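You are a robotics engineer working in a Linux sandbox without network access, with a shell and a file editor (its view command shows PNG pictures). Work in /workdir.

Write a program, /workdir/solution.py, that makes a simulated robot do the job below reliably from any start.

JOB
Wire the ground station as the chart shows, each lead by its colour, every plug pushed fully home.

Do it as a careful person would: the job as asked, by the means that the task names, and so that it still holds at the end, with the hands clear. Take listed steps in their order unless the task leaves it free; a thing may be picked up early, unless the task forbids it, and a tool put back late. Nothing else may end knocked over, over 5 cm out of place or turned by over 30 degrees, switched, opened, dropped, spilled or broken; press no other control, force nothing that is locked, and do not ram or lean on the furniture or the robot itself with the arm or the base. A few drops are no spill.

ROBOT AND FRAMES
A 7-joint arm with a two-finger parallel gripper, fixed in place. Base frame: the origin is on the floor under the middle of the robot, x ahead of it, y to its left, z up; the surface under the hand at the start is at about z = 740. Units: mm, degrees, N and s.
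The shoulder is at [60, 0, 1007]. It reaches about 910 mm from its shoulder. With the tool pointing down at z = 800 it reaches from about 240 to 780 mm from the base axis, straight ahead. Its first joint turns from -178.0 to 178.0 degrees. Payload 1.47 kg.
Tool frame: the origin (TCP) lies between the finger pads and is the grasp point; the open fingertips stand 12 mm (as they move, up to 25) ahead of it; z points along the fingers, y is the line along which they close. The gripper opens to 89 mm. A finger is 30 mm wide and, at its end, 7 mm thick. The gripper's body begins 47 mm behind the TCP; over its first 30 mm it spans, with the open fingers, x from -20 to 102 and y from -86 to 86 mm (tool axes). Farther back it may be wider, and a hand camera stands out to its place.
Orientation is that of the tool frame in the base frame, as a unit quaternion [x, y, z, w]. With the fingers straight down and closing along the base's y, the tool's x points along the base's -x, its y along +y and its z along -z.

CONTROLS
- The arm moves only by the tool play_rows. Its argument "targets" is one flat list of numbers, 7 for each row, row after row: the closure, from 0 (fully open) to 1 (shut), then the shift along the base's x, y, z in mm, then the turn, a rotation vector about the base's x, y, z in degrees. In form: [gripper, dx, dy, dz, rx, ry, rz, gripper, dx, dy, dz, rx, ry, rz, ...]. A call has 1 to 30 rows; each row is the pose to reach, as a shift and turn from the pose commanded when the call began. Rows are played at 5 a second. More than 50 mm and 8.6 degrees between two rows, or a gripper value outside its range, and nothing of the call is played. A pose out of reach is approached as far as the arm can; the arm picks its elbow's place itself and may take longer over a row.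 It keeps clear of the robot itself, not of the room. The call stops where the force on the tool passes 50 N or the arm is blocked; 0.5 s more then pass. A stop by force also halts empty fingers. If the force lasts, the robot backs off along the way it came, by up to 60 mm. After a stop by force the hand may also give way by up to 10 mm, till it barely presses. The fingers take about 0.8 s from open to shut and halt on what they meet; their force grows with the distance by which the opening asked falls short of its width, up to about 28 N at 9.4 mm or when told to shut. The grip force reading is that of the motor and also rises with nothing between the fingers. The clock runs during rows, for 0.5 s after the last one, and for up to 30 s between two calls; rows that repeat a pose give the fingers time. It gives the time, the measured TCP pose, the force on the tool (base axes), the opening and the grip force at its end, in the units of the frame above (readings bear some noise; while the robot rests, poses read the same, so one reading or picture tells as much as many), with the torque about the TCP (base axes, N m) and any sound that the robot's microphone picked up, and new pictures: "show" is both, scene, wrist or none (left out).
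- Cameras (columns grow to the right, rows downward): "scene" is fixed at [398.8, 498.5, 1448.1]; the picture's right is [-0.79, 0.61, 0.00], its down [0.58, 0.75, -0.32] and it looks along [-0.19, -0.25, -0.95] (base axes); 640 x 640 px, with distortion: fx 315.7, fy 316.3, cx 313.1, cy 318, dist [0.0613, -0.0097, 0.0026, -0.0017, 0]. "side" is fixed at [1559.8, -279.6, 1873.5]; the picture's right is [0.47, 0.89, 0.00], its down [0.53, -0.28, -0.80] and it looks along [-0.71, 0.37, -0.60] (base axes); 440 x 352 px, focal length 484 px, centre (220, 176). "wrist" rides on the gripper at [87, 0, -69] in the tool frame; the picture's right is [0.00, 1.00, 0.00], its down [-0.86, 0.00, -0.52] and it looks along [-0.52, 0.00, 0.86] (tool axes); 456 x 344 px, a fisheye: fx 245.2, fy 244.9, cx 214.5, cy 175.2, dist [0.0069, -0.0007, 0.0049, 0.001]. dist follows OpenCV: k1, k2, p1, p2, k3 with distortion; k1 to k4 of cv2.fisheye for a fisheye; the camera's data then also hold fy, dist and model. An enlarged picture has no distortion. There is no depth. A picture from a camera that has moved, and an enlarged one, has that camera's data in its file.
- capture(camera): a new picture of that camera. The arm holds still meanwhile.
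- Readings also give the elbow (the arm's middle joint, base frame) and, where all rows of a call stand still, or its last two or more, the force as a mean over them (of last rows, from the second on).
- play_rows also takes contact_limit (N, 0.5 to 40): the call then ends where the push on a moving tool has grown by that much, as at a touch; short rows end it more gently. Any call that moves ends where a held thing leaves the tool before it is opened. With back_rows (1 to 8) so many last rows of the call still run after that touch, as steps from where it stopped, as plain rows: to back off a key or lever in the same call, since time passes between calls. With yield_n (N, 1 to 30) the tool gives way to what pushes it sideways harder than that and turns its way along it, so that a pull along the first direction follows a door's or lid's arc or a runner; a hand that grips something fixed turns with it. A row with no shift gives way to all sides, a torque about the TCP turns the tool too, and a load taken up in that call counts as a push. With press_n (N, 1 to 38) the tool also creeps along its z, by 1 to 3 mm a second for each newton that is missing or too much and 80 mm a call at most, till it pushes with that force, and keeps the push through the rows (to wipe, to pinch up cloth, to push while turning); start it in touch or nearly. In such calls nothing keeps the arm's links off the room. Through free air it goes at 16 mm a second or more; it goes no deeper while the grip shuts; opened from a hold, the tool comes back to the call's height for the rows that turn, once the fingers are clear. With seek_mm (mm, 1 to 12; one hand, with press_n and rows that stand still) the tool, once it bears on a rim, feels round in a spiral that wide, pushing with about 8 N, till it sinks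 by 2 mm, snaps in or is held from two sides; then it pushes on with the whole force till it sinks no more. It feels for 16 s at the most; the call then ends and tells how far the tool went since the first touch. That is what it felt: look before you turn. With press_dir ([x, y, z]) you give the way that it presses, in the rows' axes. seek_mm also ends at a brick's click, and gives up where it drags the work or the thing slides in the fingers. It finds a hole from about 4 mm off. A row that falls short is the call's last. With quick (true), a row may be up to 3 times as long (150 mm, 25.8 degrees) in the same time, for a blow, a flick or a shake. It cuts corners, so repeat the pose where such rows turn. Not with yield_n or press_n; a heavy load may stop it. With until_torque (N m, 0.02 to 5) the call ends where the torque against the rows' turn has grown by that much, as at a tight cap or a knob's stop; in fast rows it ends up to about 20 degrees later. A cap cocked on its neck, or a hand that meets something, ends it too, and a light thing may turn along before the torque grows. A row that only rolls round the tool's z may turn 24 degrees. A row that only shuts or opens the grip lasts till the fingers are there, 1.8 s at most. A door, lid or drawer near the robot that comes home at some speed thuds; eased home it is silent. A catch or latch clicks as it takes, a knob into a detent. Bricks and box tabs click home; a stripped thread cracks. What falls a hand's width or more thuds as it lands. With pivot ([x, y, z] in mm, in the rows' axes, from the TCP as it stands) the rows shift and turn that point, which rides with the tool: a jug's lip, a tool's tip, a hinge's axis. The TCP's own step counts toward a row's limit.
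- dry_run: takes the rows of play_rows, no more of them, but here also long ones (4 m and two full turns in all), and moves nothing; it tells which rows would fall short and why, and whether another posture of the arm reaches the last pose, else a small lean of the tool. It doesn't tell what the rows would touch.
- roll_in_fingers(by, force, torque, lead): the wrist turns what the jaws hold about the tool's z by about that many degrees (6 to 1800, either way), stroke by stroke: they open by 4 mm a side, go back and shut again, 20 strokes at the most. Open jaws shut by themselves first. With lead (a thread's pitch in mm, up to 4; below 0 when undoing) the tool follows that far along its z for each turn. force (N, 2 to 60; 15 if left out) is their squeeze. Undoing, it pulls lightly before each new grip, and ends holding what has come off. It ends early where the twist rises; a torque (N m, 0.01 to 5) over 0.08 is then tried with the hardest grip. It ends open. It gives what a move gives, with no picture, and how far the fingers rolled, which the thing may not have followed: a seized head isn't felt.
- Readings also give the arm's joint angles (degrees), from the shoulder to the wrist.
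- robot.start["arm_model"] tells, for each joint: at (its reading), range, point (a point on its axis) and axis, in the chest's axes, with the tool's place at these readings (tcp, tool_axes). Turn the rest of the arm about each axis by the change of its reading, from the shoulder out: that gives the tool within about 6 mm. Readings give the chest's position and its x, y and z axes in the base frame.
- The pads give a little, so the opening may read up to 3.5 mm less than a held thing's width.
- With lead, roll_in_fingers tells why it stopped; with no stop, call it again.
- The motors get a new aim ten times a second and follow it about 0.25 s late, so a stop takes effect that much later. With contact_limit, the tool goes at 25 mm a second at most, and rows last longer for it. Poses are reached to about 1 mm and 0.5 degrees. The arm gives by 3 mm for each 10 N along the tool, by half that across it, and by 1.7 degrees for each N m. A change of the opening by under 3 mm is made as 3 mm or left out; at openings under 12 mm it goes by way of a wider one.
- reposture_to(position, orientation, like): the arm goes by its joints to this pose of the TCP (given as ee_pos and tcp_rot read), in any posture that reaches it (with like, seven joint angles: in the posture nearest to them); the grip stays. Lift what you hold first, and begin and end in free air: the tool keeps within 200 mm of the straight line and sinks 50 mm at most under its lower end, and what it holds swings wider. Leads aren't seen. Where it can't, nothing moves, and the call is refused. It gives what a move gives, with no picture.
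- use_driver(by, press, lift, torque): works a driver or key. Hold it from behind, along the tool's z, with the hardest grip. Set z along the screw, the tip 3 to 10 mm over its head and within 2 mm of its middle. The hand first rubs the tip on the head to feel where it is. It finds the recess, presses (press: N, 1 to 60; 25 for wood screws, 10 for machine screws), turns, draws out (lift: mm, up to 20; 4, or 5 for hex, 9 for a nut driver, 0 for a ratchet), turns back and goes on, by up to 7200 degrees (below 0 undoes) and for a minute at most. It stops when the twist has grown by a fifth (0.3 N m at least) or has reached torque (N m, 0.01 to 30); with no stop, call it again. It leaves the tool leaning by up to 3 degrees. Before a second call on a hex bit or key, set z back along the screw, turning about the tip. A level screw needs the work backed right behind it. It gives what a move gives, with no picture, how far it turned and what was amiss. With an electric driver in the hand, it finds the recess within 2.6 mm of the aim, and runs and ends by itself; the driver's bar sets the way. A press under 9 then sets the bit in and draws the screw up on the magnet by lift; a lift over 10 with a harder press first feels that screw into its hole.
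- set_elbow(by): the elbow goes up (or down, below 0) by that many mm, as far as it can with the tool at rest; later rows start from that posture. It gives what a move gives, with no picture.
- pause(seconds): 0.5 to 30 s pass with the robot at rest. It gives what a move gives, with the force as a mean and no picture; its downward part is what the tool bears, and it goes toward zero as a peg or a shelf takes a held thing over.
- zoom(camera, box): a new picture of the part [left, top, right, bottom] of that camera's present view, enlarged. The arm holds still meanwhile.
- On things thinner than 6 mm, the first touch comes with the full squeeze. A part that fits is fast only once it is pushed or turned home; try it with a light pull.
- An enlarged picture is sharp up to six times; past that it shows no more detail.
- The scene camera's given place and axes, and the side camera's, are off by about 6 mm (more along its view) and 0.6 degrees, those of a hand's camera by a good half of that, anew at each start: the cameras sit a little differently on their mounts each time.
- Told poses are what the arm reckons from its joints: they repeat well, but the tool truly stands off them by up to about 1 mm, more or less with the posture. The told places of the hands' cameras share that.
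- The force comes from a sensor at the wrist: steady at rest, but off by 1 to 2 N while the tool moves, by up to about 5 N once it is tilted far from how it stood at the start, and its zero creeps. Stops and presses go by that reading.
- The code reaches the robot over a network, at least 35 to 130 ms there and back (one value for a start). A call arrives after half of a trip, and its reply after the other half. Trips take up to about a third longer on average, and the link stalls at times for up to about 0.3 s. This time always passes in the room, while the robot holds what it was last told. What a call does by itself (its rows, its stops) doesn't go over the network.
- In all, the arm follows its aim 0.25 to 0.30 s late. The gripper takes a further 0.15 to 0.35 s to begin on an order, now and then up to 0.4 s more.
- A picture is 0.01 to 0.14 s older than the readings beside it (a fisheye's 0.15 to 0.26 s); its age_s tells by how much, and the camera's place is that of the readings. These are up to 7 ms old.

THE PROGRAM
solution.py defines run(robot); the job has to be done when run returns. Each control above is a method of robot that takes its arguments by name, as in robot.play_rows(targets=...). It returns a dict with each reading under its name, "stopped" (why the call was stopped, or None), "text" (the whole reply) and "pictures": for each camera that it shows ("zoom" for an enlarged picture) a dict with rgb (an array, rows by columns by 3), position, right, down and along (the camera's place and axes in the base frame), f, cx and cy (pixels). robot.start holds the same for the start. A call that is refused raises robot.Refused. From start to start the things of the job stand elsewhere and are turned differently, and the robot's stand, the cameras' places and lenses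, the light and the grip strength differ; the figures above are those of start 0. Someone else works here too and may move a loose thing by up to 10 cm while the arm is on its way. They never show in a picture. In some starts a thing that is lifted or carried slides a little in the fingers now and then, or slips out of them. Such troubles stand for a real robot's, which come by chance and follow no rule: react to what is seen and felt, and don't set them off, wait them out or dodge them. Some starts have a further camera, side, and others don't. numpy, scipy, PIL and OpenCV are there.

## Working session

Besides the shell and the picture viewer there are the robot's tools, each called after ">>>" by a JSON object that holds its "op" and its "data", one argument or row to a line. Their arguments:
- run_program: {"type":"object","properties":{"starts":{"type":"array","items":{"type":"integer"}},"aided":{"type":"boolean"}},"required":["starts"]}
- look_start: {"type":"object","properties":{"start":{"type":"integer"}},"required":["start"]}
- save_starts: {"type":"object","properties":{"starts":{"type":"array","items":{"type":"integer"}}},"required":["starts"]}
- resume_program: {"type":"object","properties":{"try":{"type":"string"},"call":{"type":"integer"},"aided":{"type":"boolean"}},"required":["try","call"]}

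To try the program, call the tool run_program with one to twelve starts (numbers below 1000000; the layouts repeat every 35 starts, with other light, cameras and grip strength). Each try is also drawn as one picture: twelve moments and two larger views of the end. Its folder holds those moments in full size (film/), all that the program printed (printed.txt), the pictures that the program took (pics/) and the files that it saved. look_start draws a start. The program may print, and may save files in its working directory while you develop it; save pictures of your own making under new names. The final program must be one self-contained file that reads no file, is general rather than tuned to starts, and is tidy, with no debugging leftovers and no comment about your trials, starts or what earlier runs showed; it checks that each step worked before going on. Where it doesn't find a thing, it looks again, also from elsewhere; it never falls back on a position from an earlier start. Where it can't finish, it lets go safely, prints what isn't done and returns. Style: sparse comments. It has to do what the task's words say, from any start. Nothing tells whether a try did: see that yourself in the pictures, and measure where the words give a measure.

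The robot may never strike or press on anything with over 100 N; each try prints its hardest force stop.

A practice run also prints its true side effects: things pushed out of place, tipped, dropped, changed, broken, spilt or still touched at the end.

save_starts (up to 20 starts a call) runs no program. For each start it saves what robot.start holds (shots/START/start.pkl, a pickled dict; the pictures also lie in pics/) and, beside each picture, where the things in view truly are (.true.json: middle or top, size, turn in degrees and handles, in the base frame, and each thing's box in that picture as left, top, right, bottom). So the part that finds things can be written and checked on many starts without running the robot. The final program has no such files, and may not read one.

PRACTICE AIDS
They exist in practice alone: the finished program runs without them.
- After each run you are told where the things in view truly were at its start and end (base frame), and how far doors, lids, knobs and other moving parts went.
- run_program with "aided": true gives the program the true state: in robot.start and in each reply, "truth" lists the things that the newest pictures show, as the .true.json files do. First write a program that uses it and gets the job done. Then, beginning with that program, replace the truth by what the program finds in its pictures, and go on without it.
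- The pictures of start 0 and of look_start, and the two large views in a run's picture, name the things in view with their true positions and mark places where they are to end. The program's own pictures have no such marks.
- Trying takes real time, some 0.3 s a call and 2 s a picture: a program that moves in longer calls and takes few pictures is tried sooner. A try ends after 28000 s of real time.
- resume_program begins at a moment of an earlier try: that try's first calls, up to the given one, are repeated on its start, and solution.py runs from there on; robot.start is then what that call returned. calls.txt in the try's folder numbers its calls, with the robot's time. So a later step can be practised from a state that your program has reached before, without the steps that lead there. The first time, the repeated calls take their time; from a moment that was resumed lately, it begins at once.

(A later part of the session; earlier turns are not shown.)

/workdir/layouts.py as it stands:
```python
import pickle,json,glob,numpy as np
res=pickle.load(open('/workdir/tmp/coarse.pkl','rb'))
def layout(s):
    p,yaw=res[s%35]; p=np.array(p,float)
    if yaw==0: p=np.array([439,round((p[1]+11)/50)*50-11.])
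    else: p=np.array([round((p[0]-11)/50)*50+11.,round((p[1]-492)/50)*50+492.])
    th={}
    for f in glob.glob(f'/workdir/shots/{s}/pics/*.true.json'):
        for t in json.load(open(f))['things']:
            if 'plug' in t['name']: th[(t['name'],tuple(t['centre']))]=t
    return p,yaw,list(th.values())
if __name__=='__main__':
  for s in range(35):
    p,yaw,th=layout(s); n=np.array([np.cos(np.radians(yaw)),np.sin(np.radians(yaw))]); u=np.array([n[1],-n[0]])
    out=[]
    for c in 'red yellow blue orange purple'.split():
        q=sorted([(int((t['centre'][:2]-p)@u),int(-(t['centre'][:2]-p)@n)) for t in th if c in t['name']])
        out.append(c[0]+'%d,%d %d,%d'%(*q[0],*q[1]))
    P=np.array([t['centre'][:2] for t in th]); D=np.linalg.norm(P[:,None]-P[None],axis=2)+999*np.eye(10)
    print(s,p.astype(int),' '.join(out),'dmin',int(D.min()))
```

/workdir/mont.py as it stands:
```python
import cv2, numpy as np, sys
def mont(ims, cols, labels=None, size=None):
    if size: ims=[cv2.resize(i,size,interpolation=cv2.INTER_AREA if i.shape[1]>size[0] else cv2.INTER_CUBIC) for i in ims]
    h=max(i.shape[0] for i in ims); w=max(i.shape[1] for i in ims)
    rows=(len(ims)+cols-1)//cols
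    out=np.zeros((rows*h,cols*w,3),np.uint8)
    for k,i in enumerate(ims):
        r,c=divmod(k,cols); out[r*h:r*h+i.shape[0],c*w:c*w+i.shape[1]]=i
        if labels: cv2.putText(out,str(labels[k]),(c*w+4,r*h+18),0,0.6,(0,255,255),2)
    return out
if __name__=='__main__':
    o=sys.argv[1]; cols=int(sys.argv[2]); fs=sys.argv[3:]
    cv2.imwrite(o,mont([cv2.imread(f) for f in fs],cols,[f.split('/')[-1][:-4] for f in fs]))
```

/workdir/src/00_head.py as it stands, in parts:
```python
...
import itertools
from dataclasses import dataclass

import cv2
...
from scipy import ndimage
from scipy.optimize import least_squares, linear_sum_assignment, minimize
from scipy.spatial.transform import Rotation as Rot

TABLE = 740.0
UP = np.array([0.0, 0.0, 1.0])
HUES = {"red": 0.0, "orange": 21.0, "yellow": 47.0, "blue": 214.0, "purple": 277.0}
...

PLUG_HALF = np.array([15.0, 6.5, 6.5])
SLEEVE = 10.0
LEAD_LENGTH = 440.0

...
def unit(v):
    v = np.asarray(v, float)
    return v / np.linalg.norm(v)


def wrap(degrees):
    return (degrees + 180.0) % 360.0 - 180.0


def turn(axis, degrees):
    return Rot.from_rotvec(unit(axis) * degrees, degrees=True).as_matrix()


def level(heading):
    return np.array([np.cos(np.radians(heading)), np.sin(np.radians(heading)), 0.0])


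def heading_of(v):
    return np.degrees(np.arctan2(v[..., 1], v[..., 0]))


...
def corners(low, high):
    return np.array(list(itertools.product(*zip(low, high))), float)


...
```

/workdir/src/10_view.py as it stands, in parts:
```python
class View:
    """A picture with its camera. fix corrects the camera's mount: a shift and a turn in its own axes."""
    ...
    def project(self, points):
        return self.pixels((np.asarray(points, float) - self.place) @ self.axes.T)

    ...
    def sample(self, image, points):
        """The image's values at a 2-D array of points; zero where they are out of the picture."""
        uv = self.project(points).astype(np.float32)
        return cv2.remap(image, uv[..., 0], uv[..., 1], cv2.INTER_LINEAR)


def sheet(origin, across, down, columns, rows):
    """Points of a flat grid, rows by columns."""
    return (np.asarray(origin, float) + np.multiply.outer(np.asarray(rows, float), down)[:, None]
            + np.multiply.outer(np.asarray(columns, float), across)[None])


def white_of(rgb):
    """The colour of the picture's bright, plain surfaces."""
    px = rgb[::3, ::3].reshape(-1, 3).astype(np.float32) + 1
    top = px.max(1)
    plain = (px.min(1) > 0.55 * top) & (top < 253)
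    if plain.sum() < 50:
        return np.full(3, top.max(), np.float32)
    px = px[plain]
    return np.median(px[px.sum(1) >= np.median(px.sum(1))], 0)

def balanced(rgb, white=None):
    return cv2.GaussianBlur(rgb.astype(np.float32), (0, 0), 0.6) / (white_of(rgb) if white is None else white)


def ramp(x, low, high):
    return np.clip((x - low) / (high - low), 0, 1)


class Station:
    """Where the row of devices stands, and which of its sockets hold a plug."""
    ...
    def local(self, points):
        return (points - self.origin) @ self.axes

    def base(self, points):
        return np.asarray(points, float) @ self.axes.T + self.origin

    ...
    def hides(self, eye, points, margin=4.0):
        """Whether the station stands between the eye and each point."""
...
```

```bash
cd /workdir && python3 layouts.py; cat shots/4/pics/*scene.true.json | head -c 2500; ls shots/4/pics runs/009_start4 runs/009_start4/pics
```

```text
0 [311 492] r-288,77 196,41 y-217,185 272,218 b-294,154 191,138 o-60,77 424,79 p-197,42 292,53 dmin 77
1 [ 439 -261] r-189,184 295,211 y-116,119 371,142 b-286,175 198,133 o-72,62 413,95 p-248,58 242,37 dmin 63
2 [211 542] r-198,171 287,191 y-76,167 412,153 b-306,82 176,137 o-105,195 364,95 p-252,134 219,56 dmin 40
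3 [111 542] r-186,210 299,206 y-12,42 476,17 b-277,-2 199,79 o-110,113 375,103 p-254,112 223,20 dmin 63
4 [ 439 -111] r-213,200 272,198 y-73,156 417,163 b-295,26 179,128 o-82,30 403,54 p-219,146 250,69 dmin 54
5 [261 492] r-213,187 271,214 y-15,24 460,139 b-139,167 345,144 o-96,58 388,60 p-256,24 231,67 dmin 76
6 [211 542] r-248,211 238,209 y-15,41 459,154 b-201,108 284,129 o-104,105 374,92 p-257,58 232,50 dmin 75
7 [211 542] r-309,136 177,126 y-47,181 442,171 b-290,51 196,62 o-86,97 399,118 p-217,27 272,36 dmin 66
8 [211 492] r-214,174 271,199 y-63,174 425,193 b-112,40 373,66 o-128,103 354,124 p-219,132 267,92 dmin 42
9 [261 492] r-211,209 274,216 y-27,165 458,114 b-184,111 299,160 o-100,103 385,87 p-233,43 254,53 dmin 61
10 [211 542] r-198,178 286,216 y-17,160 468,101 b-304,116 176,170 o-68,44 417,29 p-209,94 281,92 dmin 84
11 [111 592] r-271,205 215,213 y-116,186 371,147 b-258,139 227,147 o-123,120 361,115 p-182,48 308,34 dmin 33
12 [ 439 -261] r-265,193 220,210 y-61,183 427,192 b-166,158 319,140 o-76,52 404,127 p-209,35 281,54 dmin 68
13 [211 542] r-206,204 280,200 y-121,186 368,167 b-279,28 207,38 o-25,97 457,44 p-211,108 275,44 dmin 68
14 [261 492] r-292,169 179,50 y-116,181 372,210 b-235,25 237,133 o-55,53 428,86 p-139,86 351,91 dmin 77
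15 [161 492] r-271,87 212,102 y5,176 463,80 b-198,139 287,134 o-86,53 389,147 p-302,150 171,41 dmin 70
16 [211 492] r-268,140 211,61 y-127,184 361,151 b-308,184 175,135 o-180,113 305,120 p-105,35 385,33 dmin 59
17 [211 542] r-204,211 282,205 y-91,174 379,46 b-232,130 250,147 o-71,99 412,104 p-254,164 217,42 dmin 40
18 [161 592] r-236,179 248,220 y-46,158 442,134 b-330,128 148,49 o-170,167 315,190 p-229,95 260,81 dmin 67
19 [ 439 -161] r-187,204 299,196 y-71,182 419,173 b-310,195 172,133 o-113,33 369,97 p-318,121 168,55 dmin 74
20 [261 492] r-189,186 296,213 y-18,159 471,138 b-201,136 284,125 o-73,49 401,87 p-165,98 321,54 dmin 51
21 [161 492] r-324,140 159,147 y-62,219 423,158 b-283,66 203,57 o-173,48 312,45 p-160,98 330,95 dmin 51
22 [211 542] r-292,132 178,42 y-54,184 433,142 b-266,51 210,139 o-143,41 331,130 p-194,128 270,74 dmin 82
23 [211 542] r-287,135 190,218 y-137,219 351,202 b-311,188 171,153 o-214,196 263,116 p-231,159 251,82 dmin 36
24 [ 439 -261] r-264,118 211,202 y-113,172 377,192 b-229,186 246,135 o-37,91 448,81 p-197,89 291,42 dmin 73
25 [ 439 -261] r-287,113 196,154 y-48,157 441,181 b-196,112 289,139 o-95,58 383,143 p-293,21 196,49 dmin 69
26 [ 439 -261] r-269,150 213,199 y-98,160 392,159 b-280,80 203,125 o-30,55 452,51 p-283,34 207,49 dmin 46
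27 [161 592] r-229,219 257,206 y-80,184 407,144 b-88,39 397,57 o-176,25 310,28 p-260,35 228,81 dmin 84
28 [161 542] r-268,222 217,226 y-142,185 347,214 b-241,148 245,156 o-82,42 399,109 p-275,9 213,50 dmin 74
29 [311 492] r-245,177 239,212 y-9,181 471,93 b-275,93 208,41 o-116,125 358,41 p-150,73 332,153 dmin 61
30 [211 542] r-208,187 277,195 y-108,221 381,210 b-207,156 279,141 o-105,64 381,70 p-207,50 283,61 dmin 31
31 [ 439 -311] r-287,173 196,123 y-75,158 414,190 b-184,182 300,145 o-46,31 440,24 p-235,34 255,48 dmin 95
32 [161 542] r-248,203 238,193 y-13,125 475,98 b-271,141 197,27 o-67,47 418,31 p-217,49 270,71 dmin 66
33 [161 492] r-185,188 300,194 y-85,175 390,62 b-164,168 321,156 o-77,120 402,134 p-280,188 194,60 dmin 29
34 [211 592] r-286,204 199,223 y18,43 506,61 b-92,150 370,10 o-67,87 403,117 p-281,-4 207,22 dmin 68
{"time_s": 0.0, "things": [{"name": "red lead", "centre": [240.0, -141.0, 743.0], "corners": [[239.0, 79.0, 746.0], [239.0, 79.0, 746.0], [241.0, -361.0, 746.0], [241.0, -361.0, 746.0]], "top_z": 747.0, "box": [273, 286, 327, 382]}, {"name": "red plug", "centre": [239.0, 102.0, 746.0], "size": [13.0, 13.0, 50.0], "yaw": 0.0, "tilt": 90, "foot_top_z": [740.0, 753.0], "box": [269, 278, 275, 286]}, {"name": "red plug", "centre": [241.0, -383.0, 746.0], "size": [13.0, 13.0, 50.0], "yaw": -180.0, "tilt": 90, "foot_top_z": [740.0, 753.0], "box": [326, 381, 336, 397]}, {"name": "yellow lead", "centre": [280.0, -283.0, 743.0], "corners": [[283.0, -63.0, 746.0], [283.0, -63.0, 746.0], [277.0, -503.0, 746.0], [277.0, -503.0, 746.0]], "top_z": 747.0, "box": [299, 308, 365, 424]}, {"name": "yellow plug", "centre": [283.0, -38.0, 746.0], "size": [13.0, 13.0, 54.0], "yaw": -1.0, "tilt": 90, "foot_top_z": [740.0, 753.0], "box": [294, 298, 300, 308]}, {"name": "yellow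 plug", "centre": [276.0, -528.0, 746.0], "size": [13.0, 13.0, 54.0], "yaw": 179.0, "tilt": 90, "foot_top_z": [740.0, 753.0], "box": [363, 423, 376, 445]}, {"name": "blue lead", "centre": [368.0, -54.0, 743.0], "corners": [[408.0, 162.0, 746.0], [316.0, -267.0, 747.0], [316.0, -267.0, 747.0], [408.0, 162.0, 746.0]], "top_z": 747.0, "box": [305, 262, 335, 347]}, {"name": "blue plug", "centre": [413.0, 184.0, 746.0], "size": [13.0, 13.0, 50.0], "yaw": -13.0, "tilt": 90, "foot_top_z": [740.0, 753.0], "box": [302, 255, 306, 263]}, {"name": "blue plug", "centre": [311.0, -290.0, 746.0], "size": [13.0, 13.0, 50.0], "yaw": 167.0, "tilt": 90, "foot_top_z": [740.0, 753.0], "box": [333, 347, 340, 361]}, {"name": "orange lead", "centre": [397.0, -271.0, 743.0], "corners": [[408.0, -51.0, 746.0], [386.0, -491.0, 746.0], [386.0, -491.0, 746.0], [408.0, -51.0, 746.0]], "top_z": 747.0, "box": [329, 295, 397, 402]}, {"name": "orange plug", "centre": [409.0, -29.0, 746.0], "size": [13.0, 13.0, 50.0], "yaw": -3.0, "tilt": 90, "foot_top_z": [740.0, 753.0], "box": [323, 286, 329, 295]}, {"name": "orange plug", "centre": [385.0, -514.0, 746.0], "size": [13.0, 13.0, 50.0], "yaw": 177.0, "tilt": 90, "foot_top_z": [740.0, 753.0], "box": [396, 402, 408, 420]}, {"name": "purple lead", "centre": [338.0, -127.0, 744.0], "corners": [[291.0, 83.0, 746.0], [291.0, 83.0, 746.0], [376.0, -336.0, 746.0], [376.0, -336.0, 746.0]], "top_z": 747.0, "box": [286, 281, 363, 357]}, {"name": "purple plug", "centre": [293.0, 108.0, 746.0], "size": [13.runs/009_start4:
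calls.txt
film
film.png
log.pkl
pics
printed.txt
solution.py

runs/009_start4/pics:
000_scene.json
000_scene.png
000_side.json
000_side.png
000_wrist.json
000_wrist.png
004_zoom.json
004_zoom.png
005_zoom.json
005_zoom.png
007_zoom.json
007_zoom.png
008_zoom.json
008_zoom.png
009_zoom.json
009_zoom.png
012_zoom.json
012_zoom.png
013_zoom.json
013_zoom.png
015_zoom.json
015_zoom.png
016_zoom.json
016_zoom.png
018_zoom.json
018_zoom.png
019_zoom.json
019_zoom.png
022_zoom.json
022_zoom.png
025_wrist.json
025_wrist.png
027_wrist.json
027_wrist.png

shots/4/pics:
000_scene.json
000_scene.png
000_scene.true.json
000_side.json
000_side.png
000_side.true.json
000_wrist.json
000_wrist.png
000_wrist.true.json
```

```bash
cd /workdir && cat > tmp/ov.py <<'E'
import pickle,sys,cv2,numpy as np
sys.path.insert(0,'/workdir')
from mont import mont
ims=[]
for s in (0,4,18):
    L=pickle.load(open(f'runs/009_start{s}/log.pkl','rb'))
    for t,e in L[-2:]:
        ims.append(cv2.resize(e['pic']['rgb'][...,::-1],None,fx=1.6,fy=1.6,interpolation=cv2.INTER_CUBIC))
cv2.imwrite('tmp/ov.png',mont(ims,2))
E
python3 tmp/ov.py
```

```text
(no output)
```

View /workdir/tmp/ov.png

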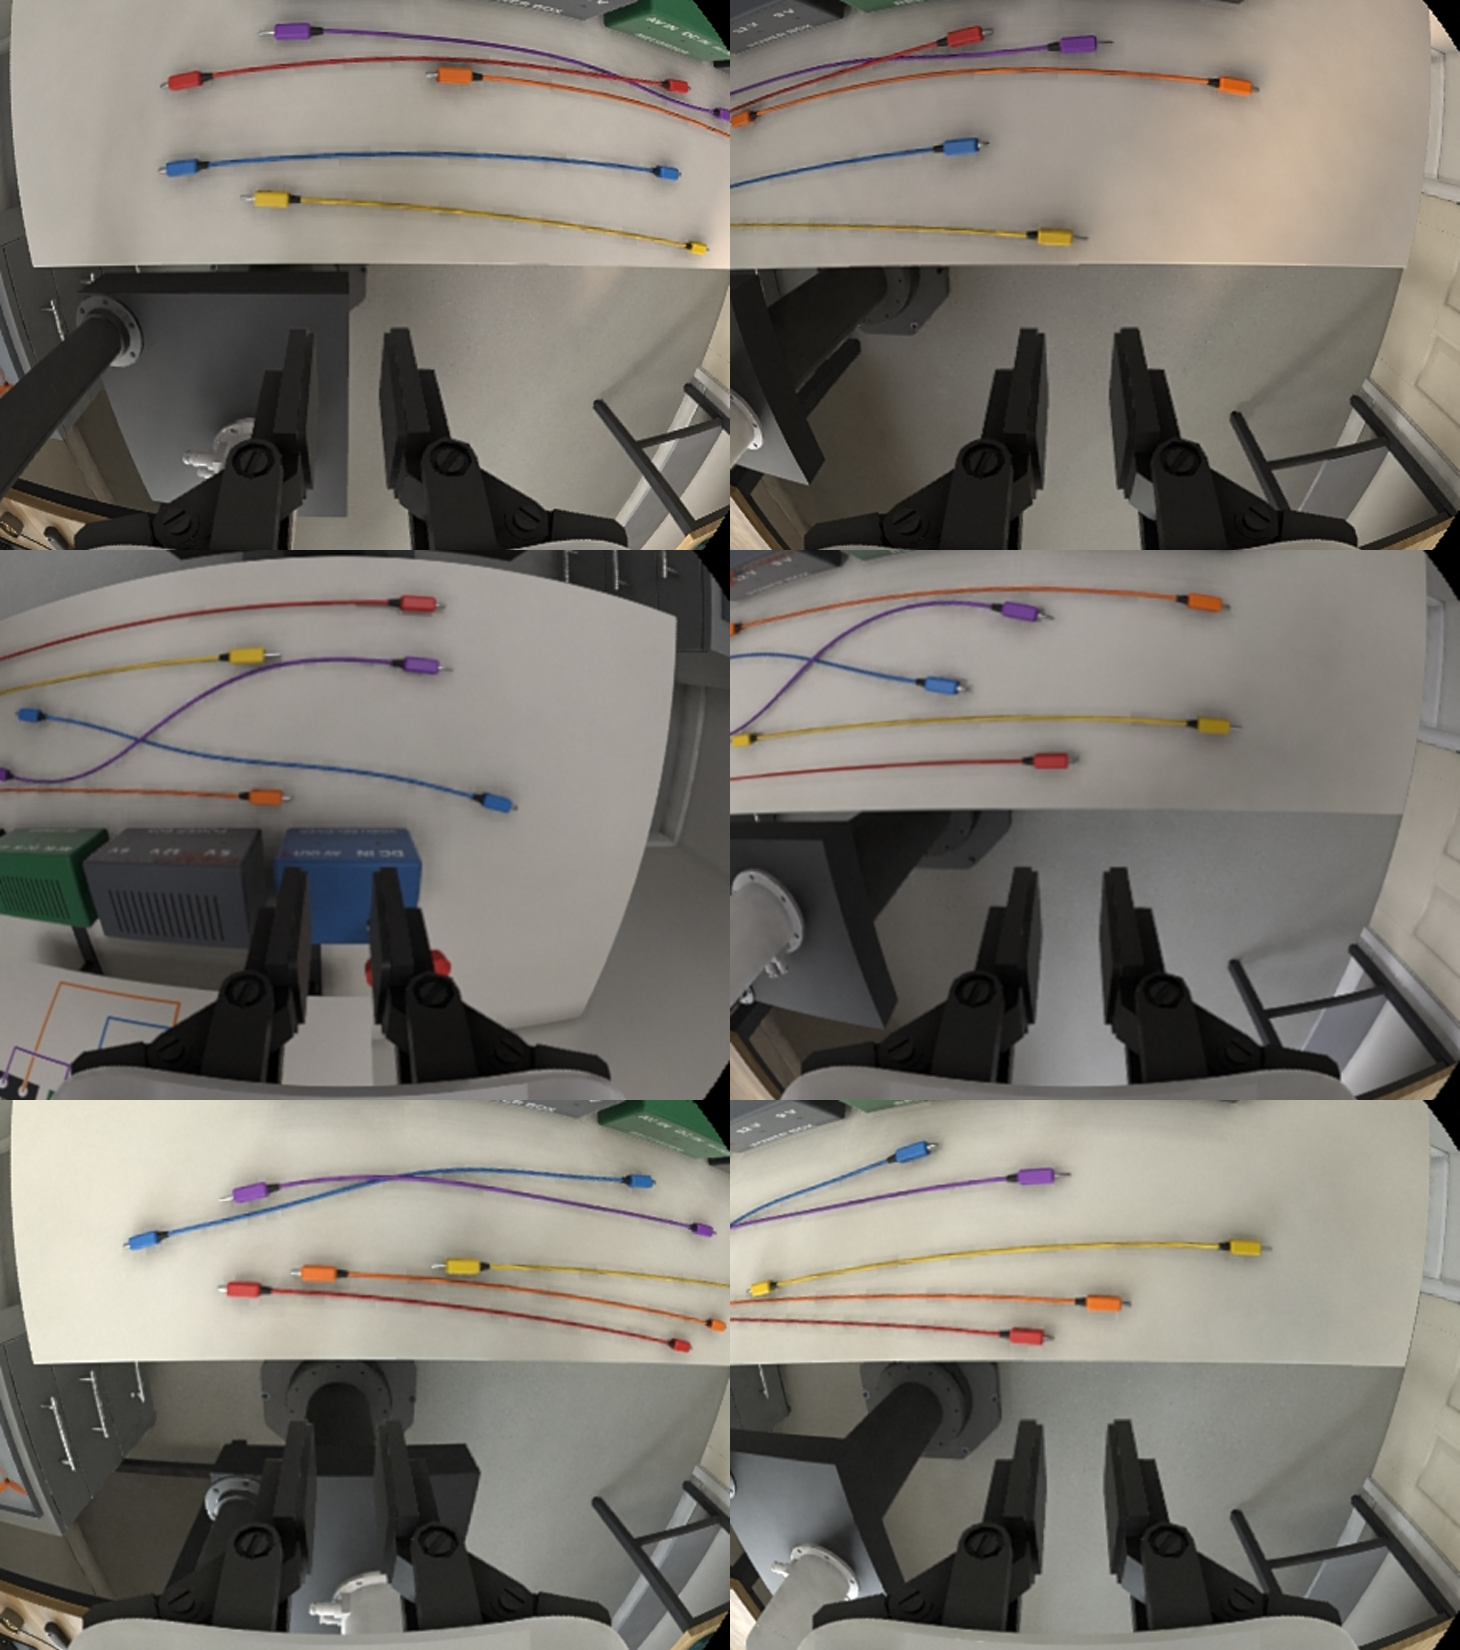

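```bash
cd /workdir && ls runs/007_start4/pics runs/008_start4/pics | grep png; cat runs/008_start4/solution.py | tail -60
```

```text
000_scene.png
000_side.png
000_wrist.png
051_scene.png
052_wrist.png
054_scene.png
055_wrist.png
057_scene.png
058_wrist.png
000_scene.png
000_side.png
000_wrist.png
003_wrist.png
010_zoom.png
011_scene.png
014_zoom.png
015_scene.png
018_wrist.png
019_scene.png
033_zoom.png
034_scene.png
038_wrist.png
039_scene.png
043_wrist.png
050_zoom.png
051_scene.png
053_zoom.png
054_scene.png
057_wrist.png
058_scene.png
072_zoom.png
073_scene.png
077_wrist.png
078_scene.png
081_wrist.png
089_zoom.png
090_scene.png
        q4 = np.arccos(np.clip(bend, -1, 1)) + np.arctan2(*self.upper[::2]) - np.arctan2(*self.fore[::2])
        v = rot_y(-q4) @ self.upper + self.fore
        w = np.einsum("nji,nj->ni", R6, reach)
        sine = -w[:, 1] / v[:, 0]
        ok = (np.abs(bend) < 1) & (np.abs(sine) < 1)
        q4, q7, R6, v, w, first = q4[ok], q7[ok], R6[ok], v[ok], w[ok], np.arcsin(sine[ok])
        found = []
        for q5 in (first, np.pi - first):
            q6 = np.arctan2(v[:, 0] * np.cos(q5), v[:, 2]) - np.arctan2(w[:, 0], w[:, 2])
            R3 = R6 @ rot_y(-q6) @ rot_z(-q5) @ rot_y(-q4)
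            for s in (1, -1):
                found.append(np.column_stack([
                    np.arctan2(s * R3[:, 1, 2], s * R3[:, 0, 2]), s * np.arccos(np.clip(R3[:, 2, 2], -1, 1)),
                    np.arctan2(s * R3[:, 2, 1], -s * R3[:, 2, 0]), q4, q5, q6, q7]))
        q = np.degrees(np.vstack(found))
        q[:, 4:6] = (q[:, 4:6] + 180) % 360 - 180
        return q[((q > self.limits[:, 0]) & (q < self.limits[:, 1])).all(1)]
def gr(w): return 1-w/88.8
def tell(a,col):
    rep=a.r.capture(camera='scene')
    print('   TRUE',[(t['centre'],t['yaw'],t['tilt']) for t in rep['truth'] if t['name']==col+' plug'], a.p, 'tilt %.1f'%np.degrees(np.arccos(-a.R[2,2])))
def rp(a,k,p,R):
    q=k.postures(np.array(p,float),R); e=k.forward(q)[0]
    c=np.linalg.norm((q-a.last['joint angles'])*[1,1,1,1,1,1,.3],axis=1)+np.maximum(0,1250-e[:,2])+5*np.maximum(0,np.abs(q[:,6])-150)
    q=q[c.argmin()]; t=a.last['clock']
    rep=a.take(a.r.reposture_to(position=list(map(float,p)),orientation=Rot.from_matrix(R).as_quat().tolist(),like=q.tolist()))
    print('rp',np.round(p),a.p,np.round(q),rep['joint angles'],'%.1f s'%(rep['clock']-t),rep['stopped'])
def st(a,d,**kw):
    rep=a.take(a.r.play_rows(targets=[a.grip,*d,0,0,0]*3,**kw)); print('  ',a.p,rep['mean force'],rep['wrist_torque'],rep.get('heard'),rep['stopped'])
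def job(a,k,col,body,head,tilt,sock,err,mode):
    R=tool_R(head,tilt); f=tool_R(head,0)[:,0]
    back=30*np.cos(np.radians(tilt))-10.5
    corner=np.array([*body,740.])-f*back
    g=corner-R@[-15,0,24.3]
    rp(a,k,g+[0,0,60],R); a.go(a.p,R,grip=gr(22),hold=3); a.pic('pre')
    a.go(g+[0,0,5],R,hold=2); a.go(g+[0,0,-5],R,contact_limit=3); print('touch at',a.p-g); a.go(a.p+[0,0,1],R,hold=2)
    off=a.R.T@(np.array([*body,746.5])-a.p); print('off',off)
    a.go(a.p,R,grip=1,hold=3); print(a.last['grasp_force'])
    a.go(a.p+[0,0,60],R,hold=2); a.pic('held',box=[165,140,265,240]); tell(a,col)
    R=tool_R(0,tilt); tip=15+(14 if col in 'purple yellow' else 10)
    s=np.array(sock)-[tip,0,0]+err-R@off
    rp(a,k,s+[-50,0,30],R); a.pic('held',box=[165,140,265,240]); tell(a,col)
    a.go(s-[8,0,0],R,hold=2); a.go(s-[4,0,0],R,hold=2); a.pic('w'); tell(a,col)
    if mode=='step':
        for i in range(11): st(a,[2,0,0])
    else:
        rep=a.go(s+[6,0,0],R,contact_limit=2)
        rep=a.take(a.r.play_rows(targets=[1,0,0,0,0,0,0]*3,press_n=10,seek_mm=5,press_dir=[1,0,0])); print([l for l in rep['text'].split('\n') if 'chest' not in l and 'joint' not in l])
        tell(a,col)
        for i in range(4): st(a,[2,0,0])
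    a.pic('held',box=[165,140,265,240]); tell(a,col)
    st(a,[-np.clip(-a.last['mean force'][0]*.15,0,5),0,0])
    a.go(a.p,a.R,grip=gr(24),hold=3); a.go(a.p+[-25,0,50],a.R); a.pic('w'); tell(a,col)
def run(robot):
    a=Arm(robot); k=Kinematics(robot.start)
    job(a,k,'purple',(370.5,-359),256,45,(439,-463,780),[0,0,0],'step')
    job(a,k,'blue',(311,-290),257,10,(439,-283,780),[0,1.5,0],'step')
    job(a,k,'yellow',(283,-40),89,10,(439,19,780),[0,2,2],'seek')
    job(a,k,'red',(241,-383),270,45,(439,-413,780),[0,-2,-2],'seek')
    a.save()
```

```bash
cd /workdir/runs/008_start4/pics && python3 /workdir/mont.py /workdir/tmp/m.png 3 003_wrist.png 010_zoom.png 014_zoom.png 043_wrist.png 050_zoom.png 053_zoom.png 057_wrist.png 072_zoom.png 077_wrist.png
```

```text
(no output)
```

View /workdir/tmp/m.png

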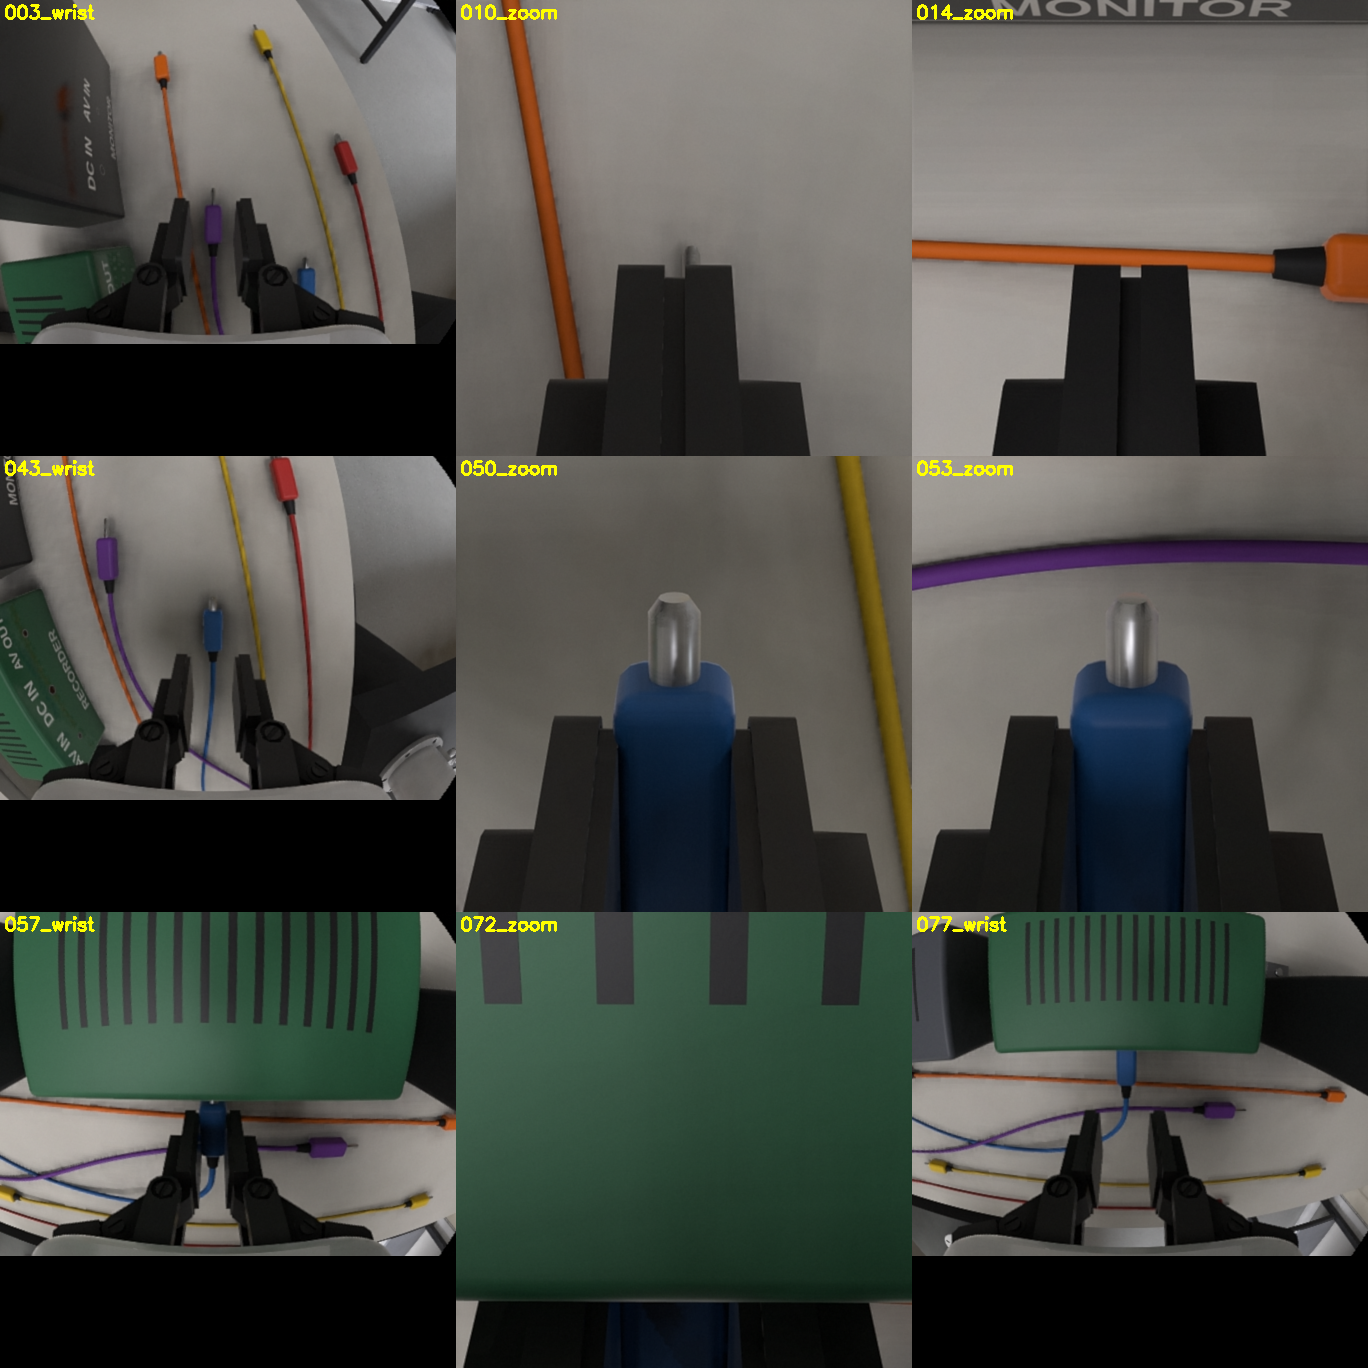

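```bash
cd /workdir && python3 - <<'E'
import re
s=open('src/00_head.py').read()
s=s.replace("from dataclasses import dataclass\n","from dataclasses import dataclass, replace\nfrom functools import cached_property\n")
s=s.replace("from scipy.optimize import least_squares, linear_sum_assignment, minimize\n","from scipy.optimize import least_squares, linear_sum_assignment\nfrom scipy.spatial import ConvexHull\n")
s=s.replace("PLUG_HALF = np.array([15.0, 6.5, 6.5])\n","PLUG_HALF = np.array([15.0, 6.5, 6.5])\nPLUG_ROUNDING = 2.5\n")
open('src/00_head.py','w').write(s)
s=open('src/10_view.py').read()
s=s.replace('''        return cv2.remap(image, uv[..., 0], uv[..., 1], cv2.INTER_LINEAR)
''','''        return cv2.remap(image, uv[..., 0], uv[..., 1], cv2.INTER_LINEAR)

    def scale(self, point):
        """Millimetres to a pixel at a point."""
        return 1 / np.linalg.norm(self.project(point + self.axes[0]) - self.project(point))

    @cached_property
    def colours(self):
        """For each lead's colour, how surely each pixel has it."""
        image = balanced(self.rgb)
        hue, saturation, value = cv2.split(cv2.cvtColor(image, cv2.COLOR_RGB2HSV))
        strength = ramp(saturation * value / (value + 0.05), 0.22, 0.46)
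        off = np.array([np.abs(wrap(hue - h)) for h in HUES.values()])
        return {name: strength * (off.argmin(0) == k) * (off[k] < 32) for k, name in enumerate(HUES)}

    def others(self, colour):
        return sum(image for name, image in self.colours.items() if name != colour)
''')
open('src/10_view.py','w').write(s)
E
cat > src/50_plugs.py <<'E'
def body_points():
    """Points on the rounded body of a plug, in its own axes."""
    octant = np.array([unit(d) for d in itertools.product(range(5), repeat=3) if sum(d) == 4])
    return np.vstack([(PLUG_HALF - PLUG_ROUNDING * (1 - octant)) * sign for sign in corners((-1,) * 3, (1,) * 3)])


BODY = body_points()


@dataclass
class Plug:
    """The middle of a plug's body and its axes, x toward the pin, with the view that showed it."""
    colour: str
    centre: np.ndarray
    axes: np.ndarray
    view: View = None

    @property
    def heading(self):
        return heading_of(self.axes[:, 0])

    def patch(self, along, across, height=0.0):
        return sheet(self.centre + height * self.axes[:, 2], self.axes[:, 0], self.axes[:, 1], along, across)

    def outside(self, view, pixels):
        """How far pixels lie outside the body's outline, in mm."""
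        sides = ConvexHull(view.project(self.centre + BODY @ self.axes.T)).equations
        return (pixels @ sides[:, :2].T + sides[:, 2]).max(1) * view.scale(self.centre)


def lying(colour, x, y, heading, view=None):
    return Plug(colour, np.array([x, y, TABLE + PLUG_HALF[2]]), turn(UP, heading), view)


def edge_pixels(image):
    """Where an image passes one half, to a fraction of a pixel."""
    found = []
    for step in np.eye(2, dtype=int):
        a, b = image[:image.shape[0] - step[1], :image.shape[1] - step[0]], image[step[1]:, step[0]:]
        rows, columns = np.nonzero((a > 0.5) != (b > 0.5))
        a, b = a[rows, columns], b[rows, columns]
        found.append(np.column_stack([columns, rows]) + np.outer((0.5 - a) / (b - a), step))
    return np.vstack(found)


def fit_outline(view, edge, pose, guess, doubt, bands):
    """The parameters of pose(...) that lay a plug's outline on the edge pixels, and the misses in mm."""
    x = guess = np.array(guess, float)
    for band in bands:
        near = edge[np.abs(pose(*x).outside(view, edge)) < band]
        near = near[::len(near) // 400 + 1]
        if len(near) < 12:
            return x, np.array([band])
        x = least_squares(lambda x: np.r_[pose(*x).outside(view, near) / (band / 4), (x - guess) / doubt], x,
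                          loss="soft_l1", max_nfev=12).x
    return x, pose(*x).outside(view, near)


def plug_at(view, colour, spot):
    """The plug of this colour that lies at a spot, or None."""
    own = view.colours[colour]
    covered = own + 0.5 * view.others(colour)

    def likeness(plug):
        return (view.sample(covered, plug.patch(np.arange(-13, 14, 2), (-4, -2, 0, 2, 4))).mean()
                - 0.5 * view.sample(own, plug.patch(np.arange(-13, 14, 2), (-11, -9, 9, 11))).mean()
                - 0.3 * view.sample(own, plug.patch((-19, 19), (-5, -4, 4, 5))).mean())

    rough = max((lying(colour, *(spot + shift * level(heading))[:2], heading)
                 for heading in range(0, 180, 12) for shift in range(-12, 13, 4)), key=likeness)
    x, _ = fit_outline(view, edge_pixels(own), lambda *x: lying(colour, *x), [*rough.centre[:2], rough.heading],
                       [5, 5, 12], (5, 2.5))
    ends = [lying(colour, x[0], x[1], x[2] + flip, view) for flip in (0, 180)]
    if likeness(ends[0]) < 0.66:
        return None
    grey = view.rgb.astype(np.float32).mean(2)

    def trailing(plug):
        sleeve = view.sample(grey, plug.patch(np.arange(-23, -17), (-2, 0, 2))).mean()
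        table = np.median(view.sample(grey, plug.patch(np.arange(-30, 30, 3), (-22, -16, 16, 22))))
        return view.sample(own, plug.patch(np.arange(-42, -27), np.arange(-6, 7))).max(0).mean() - 1.5 * sleeve / (table + 1)

    return max(ends, key=trailing)


def find_plugs(view, station, low=(-470, -290), high=(640, 110)):
    """The loose plugs that a view shows within a rectangle of the station's frame."""
    grid = station.base(sheet([0, 0, PLUG_HALF[2]], [1, 0, 0], [0, 1, 0], *map(np.arange, low, high)))
    plugs = []
    for colour, image in view.colours.items():
        fill = cv2.GaussianBlur(view.sample(image, grid), (0, 0), 4)
        peaks = np.argwhere((fill == ndimage.maximum_filter(fill, 25)) & (fill > 0.58))
        spots = grid[tuple(peaks.T)][np.argsort(-fill[tuple(peaks.T)])]
        for spot in spots[~station.hides(view.place, spots)][:8]:
            if all(p.colour != colour or np.linalg.norm(p.centre - spot) > 16 for p in plugs):
                plug = plug_at(view, colour, spot)
                plugs += [plug] if plug else []
    return plugs
E
cat > lib.py <<'E'
import glob,pickle,numpy as np,cv2
def load():
    g={}
    exec(''.join(open(f).read()+'\n\n' for f in sorted(glob.glob('/workdir/src/*.py'))),g)
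    return g
E
cat > tmp/t1.py <<'E'
import sys,time; sys.path.insert(0,'/workdir')
from lib import *; from mont import mont; from layouts import layout
globals().update({k:v for k,v in load().items() if not k.startswith('__')})
for s in (0,4,18):
    L=pickle.load(open(f'runs/009_start{s}/log.pkl','rb')); th=layout(s)[2]
    for t,e in L[-2:]:
        st=Station(*e['station'][:3]); v=View(e['pic'],e['fix']); t0=time.time()
        ps=find_plugs(v,st); print(s,len(ps),'%.1fs'%(time.time()-t0))
        for p in ps:
            t=min(th,key=lambda t:np.linalg.norm(np.array(t['centre'])-p.centre)); h=t['yaw']+90
            c=np.array(t['centre'])-level(h)*(t['size'][2]-50)/2
            print('   ',p.colour,t['name'],st.local(p.centre)[:2].round(),((p.centre-c)@p.axes)[:2].round(1),round(wrap(p.heading-h),1))
E
python3 tmp/t1.py
```

```text
0 9 0.5s
    red red plug [196. -39.] [-2.3  0.5] 0.8
    red red plug [-288.  -75.] [2.4 0.1] -1.5
    orange orange plug [-59. -75.] [ 0.9 -0.1] -1.1
    yellow yellow plug [ 272. -216.] [-0.8  0.4] 1.0
    yellow yellow plug [-213. -183.] [0.4 0.2] -0.0
    blue blue plug [ 190. -135.] [-3.4  0.4] -1.4
    blue blue plug [-294. -152.] [2.8 0.1] 0.7
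    purple purple plug [-193.  -39.] [ 1.2 -0.1] 0.8
    purple purple plug [287. -52.] [ 5.2 -0.9] -175.4
0 6 0.3s
    red red plug [195. -39.] [-3.3  1.3] 0.4
    orange orange plug [425. -77.] [-1.9  0.6] -0.1
    orange orange plug [-63. -74.] [ 4.6 -0.4] 0.1
    yellow yellow plug [ 270. -216.] [-2.4  0.6] 0.4
    blue blue plug [ 190. -135.] [-3.4  0.9] 0.3
    purple purple plug [290. -51.] [-3.   1.4] 0.0
4 6 0.4s
    red red plug [-211. -201.] [-0.9  1.1] 0.8
    orange orange plug [-80. -31.] [-1.5  0.8] 0.1
    yellow yellow plug [ -69. -157.] [-1.7  0.5] 0.1
    blue blue plug [ 180. -130.] [ 0.5 -1.4] 3.3
    blue blue plug [-294.  -27.] [-0.9  0.6] -2.2
    purple purple plug [-214. -148.] [-2.4  1. ] -0.1
4 6 0.3s
    red red plug [ 272. -198.] [-0.7  0.3] 0.8
    orange orange plug [403. -54.] [-0.8  0. ] 0.5
    yellow yellow plug [ 415. -163.] [-0.9  0.2] 0.4
    yellow yellow plug [ -71. -156.] [ 0.3 -0.2] 1.2
    blue blue plug [ 177. -128.] [-2.4 -0.6] 0.5
    purple purple plug [247. -68.] [-2.  0.] -4.6
18 9 0.4s
    red red plug [ 240. -217.] [-8.1 -0.2] -2.7
    red red plug [-239. -175.] [2.9 1.1] 1.6
    orange orange plug [-172. -163.] [2.5 0.7] 0.8
    orange orange plug [ 307. -188.] [-8.2 -0. ] 0.4
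    yellow yellow plug [ -47. -155.] [2.4 0.6] 1.6
    blue blue plug [-335. -124.] [ 5. -0.] -0.3
    blue blue plug [147. -47.] [-1.2 -0.1] 2.4
    purple purple plug [-230.  -91.] [3.2 0.3] -1.3
    purple purple plug [249. -80.] [-9.8  0.4] 4.7
18 6 0.3s
    red red plug [ 246. -219.] [-1.5 -0.7] 1.2
    orange orange plug [ 314. -189.] [-0.6 -0.7] 1.0
    yellow yellow plug [ 441. -134.] [ 1.  -0.6] 0.9
    yellow yellow plug [ -47. -154.] [ 2.  -0.1] 2.8
    blue blue plug [147. -46.] [-1.8  0.8] -1.3
    purple purple plug [257. -79.] [-1.3  0.3] -1.6
```

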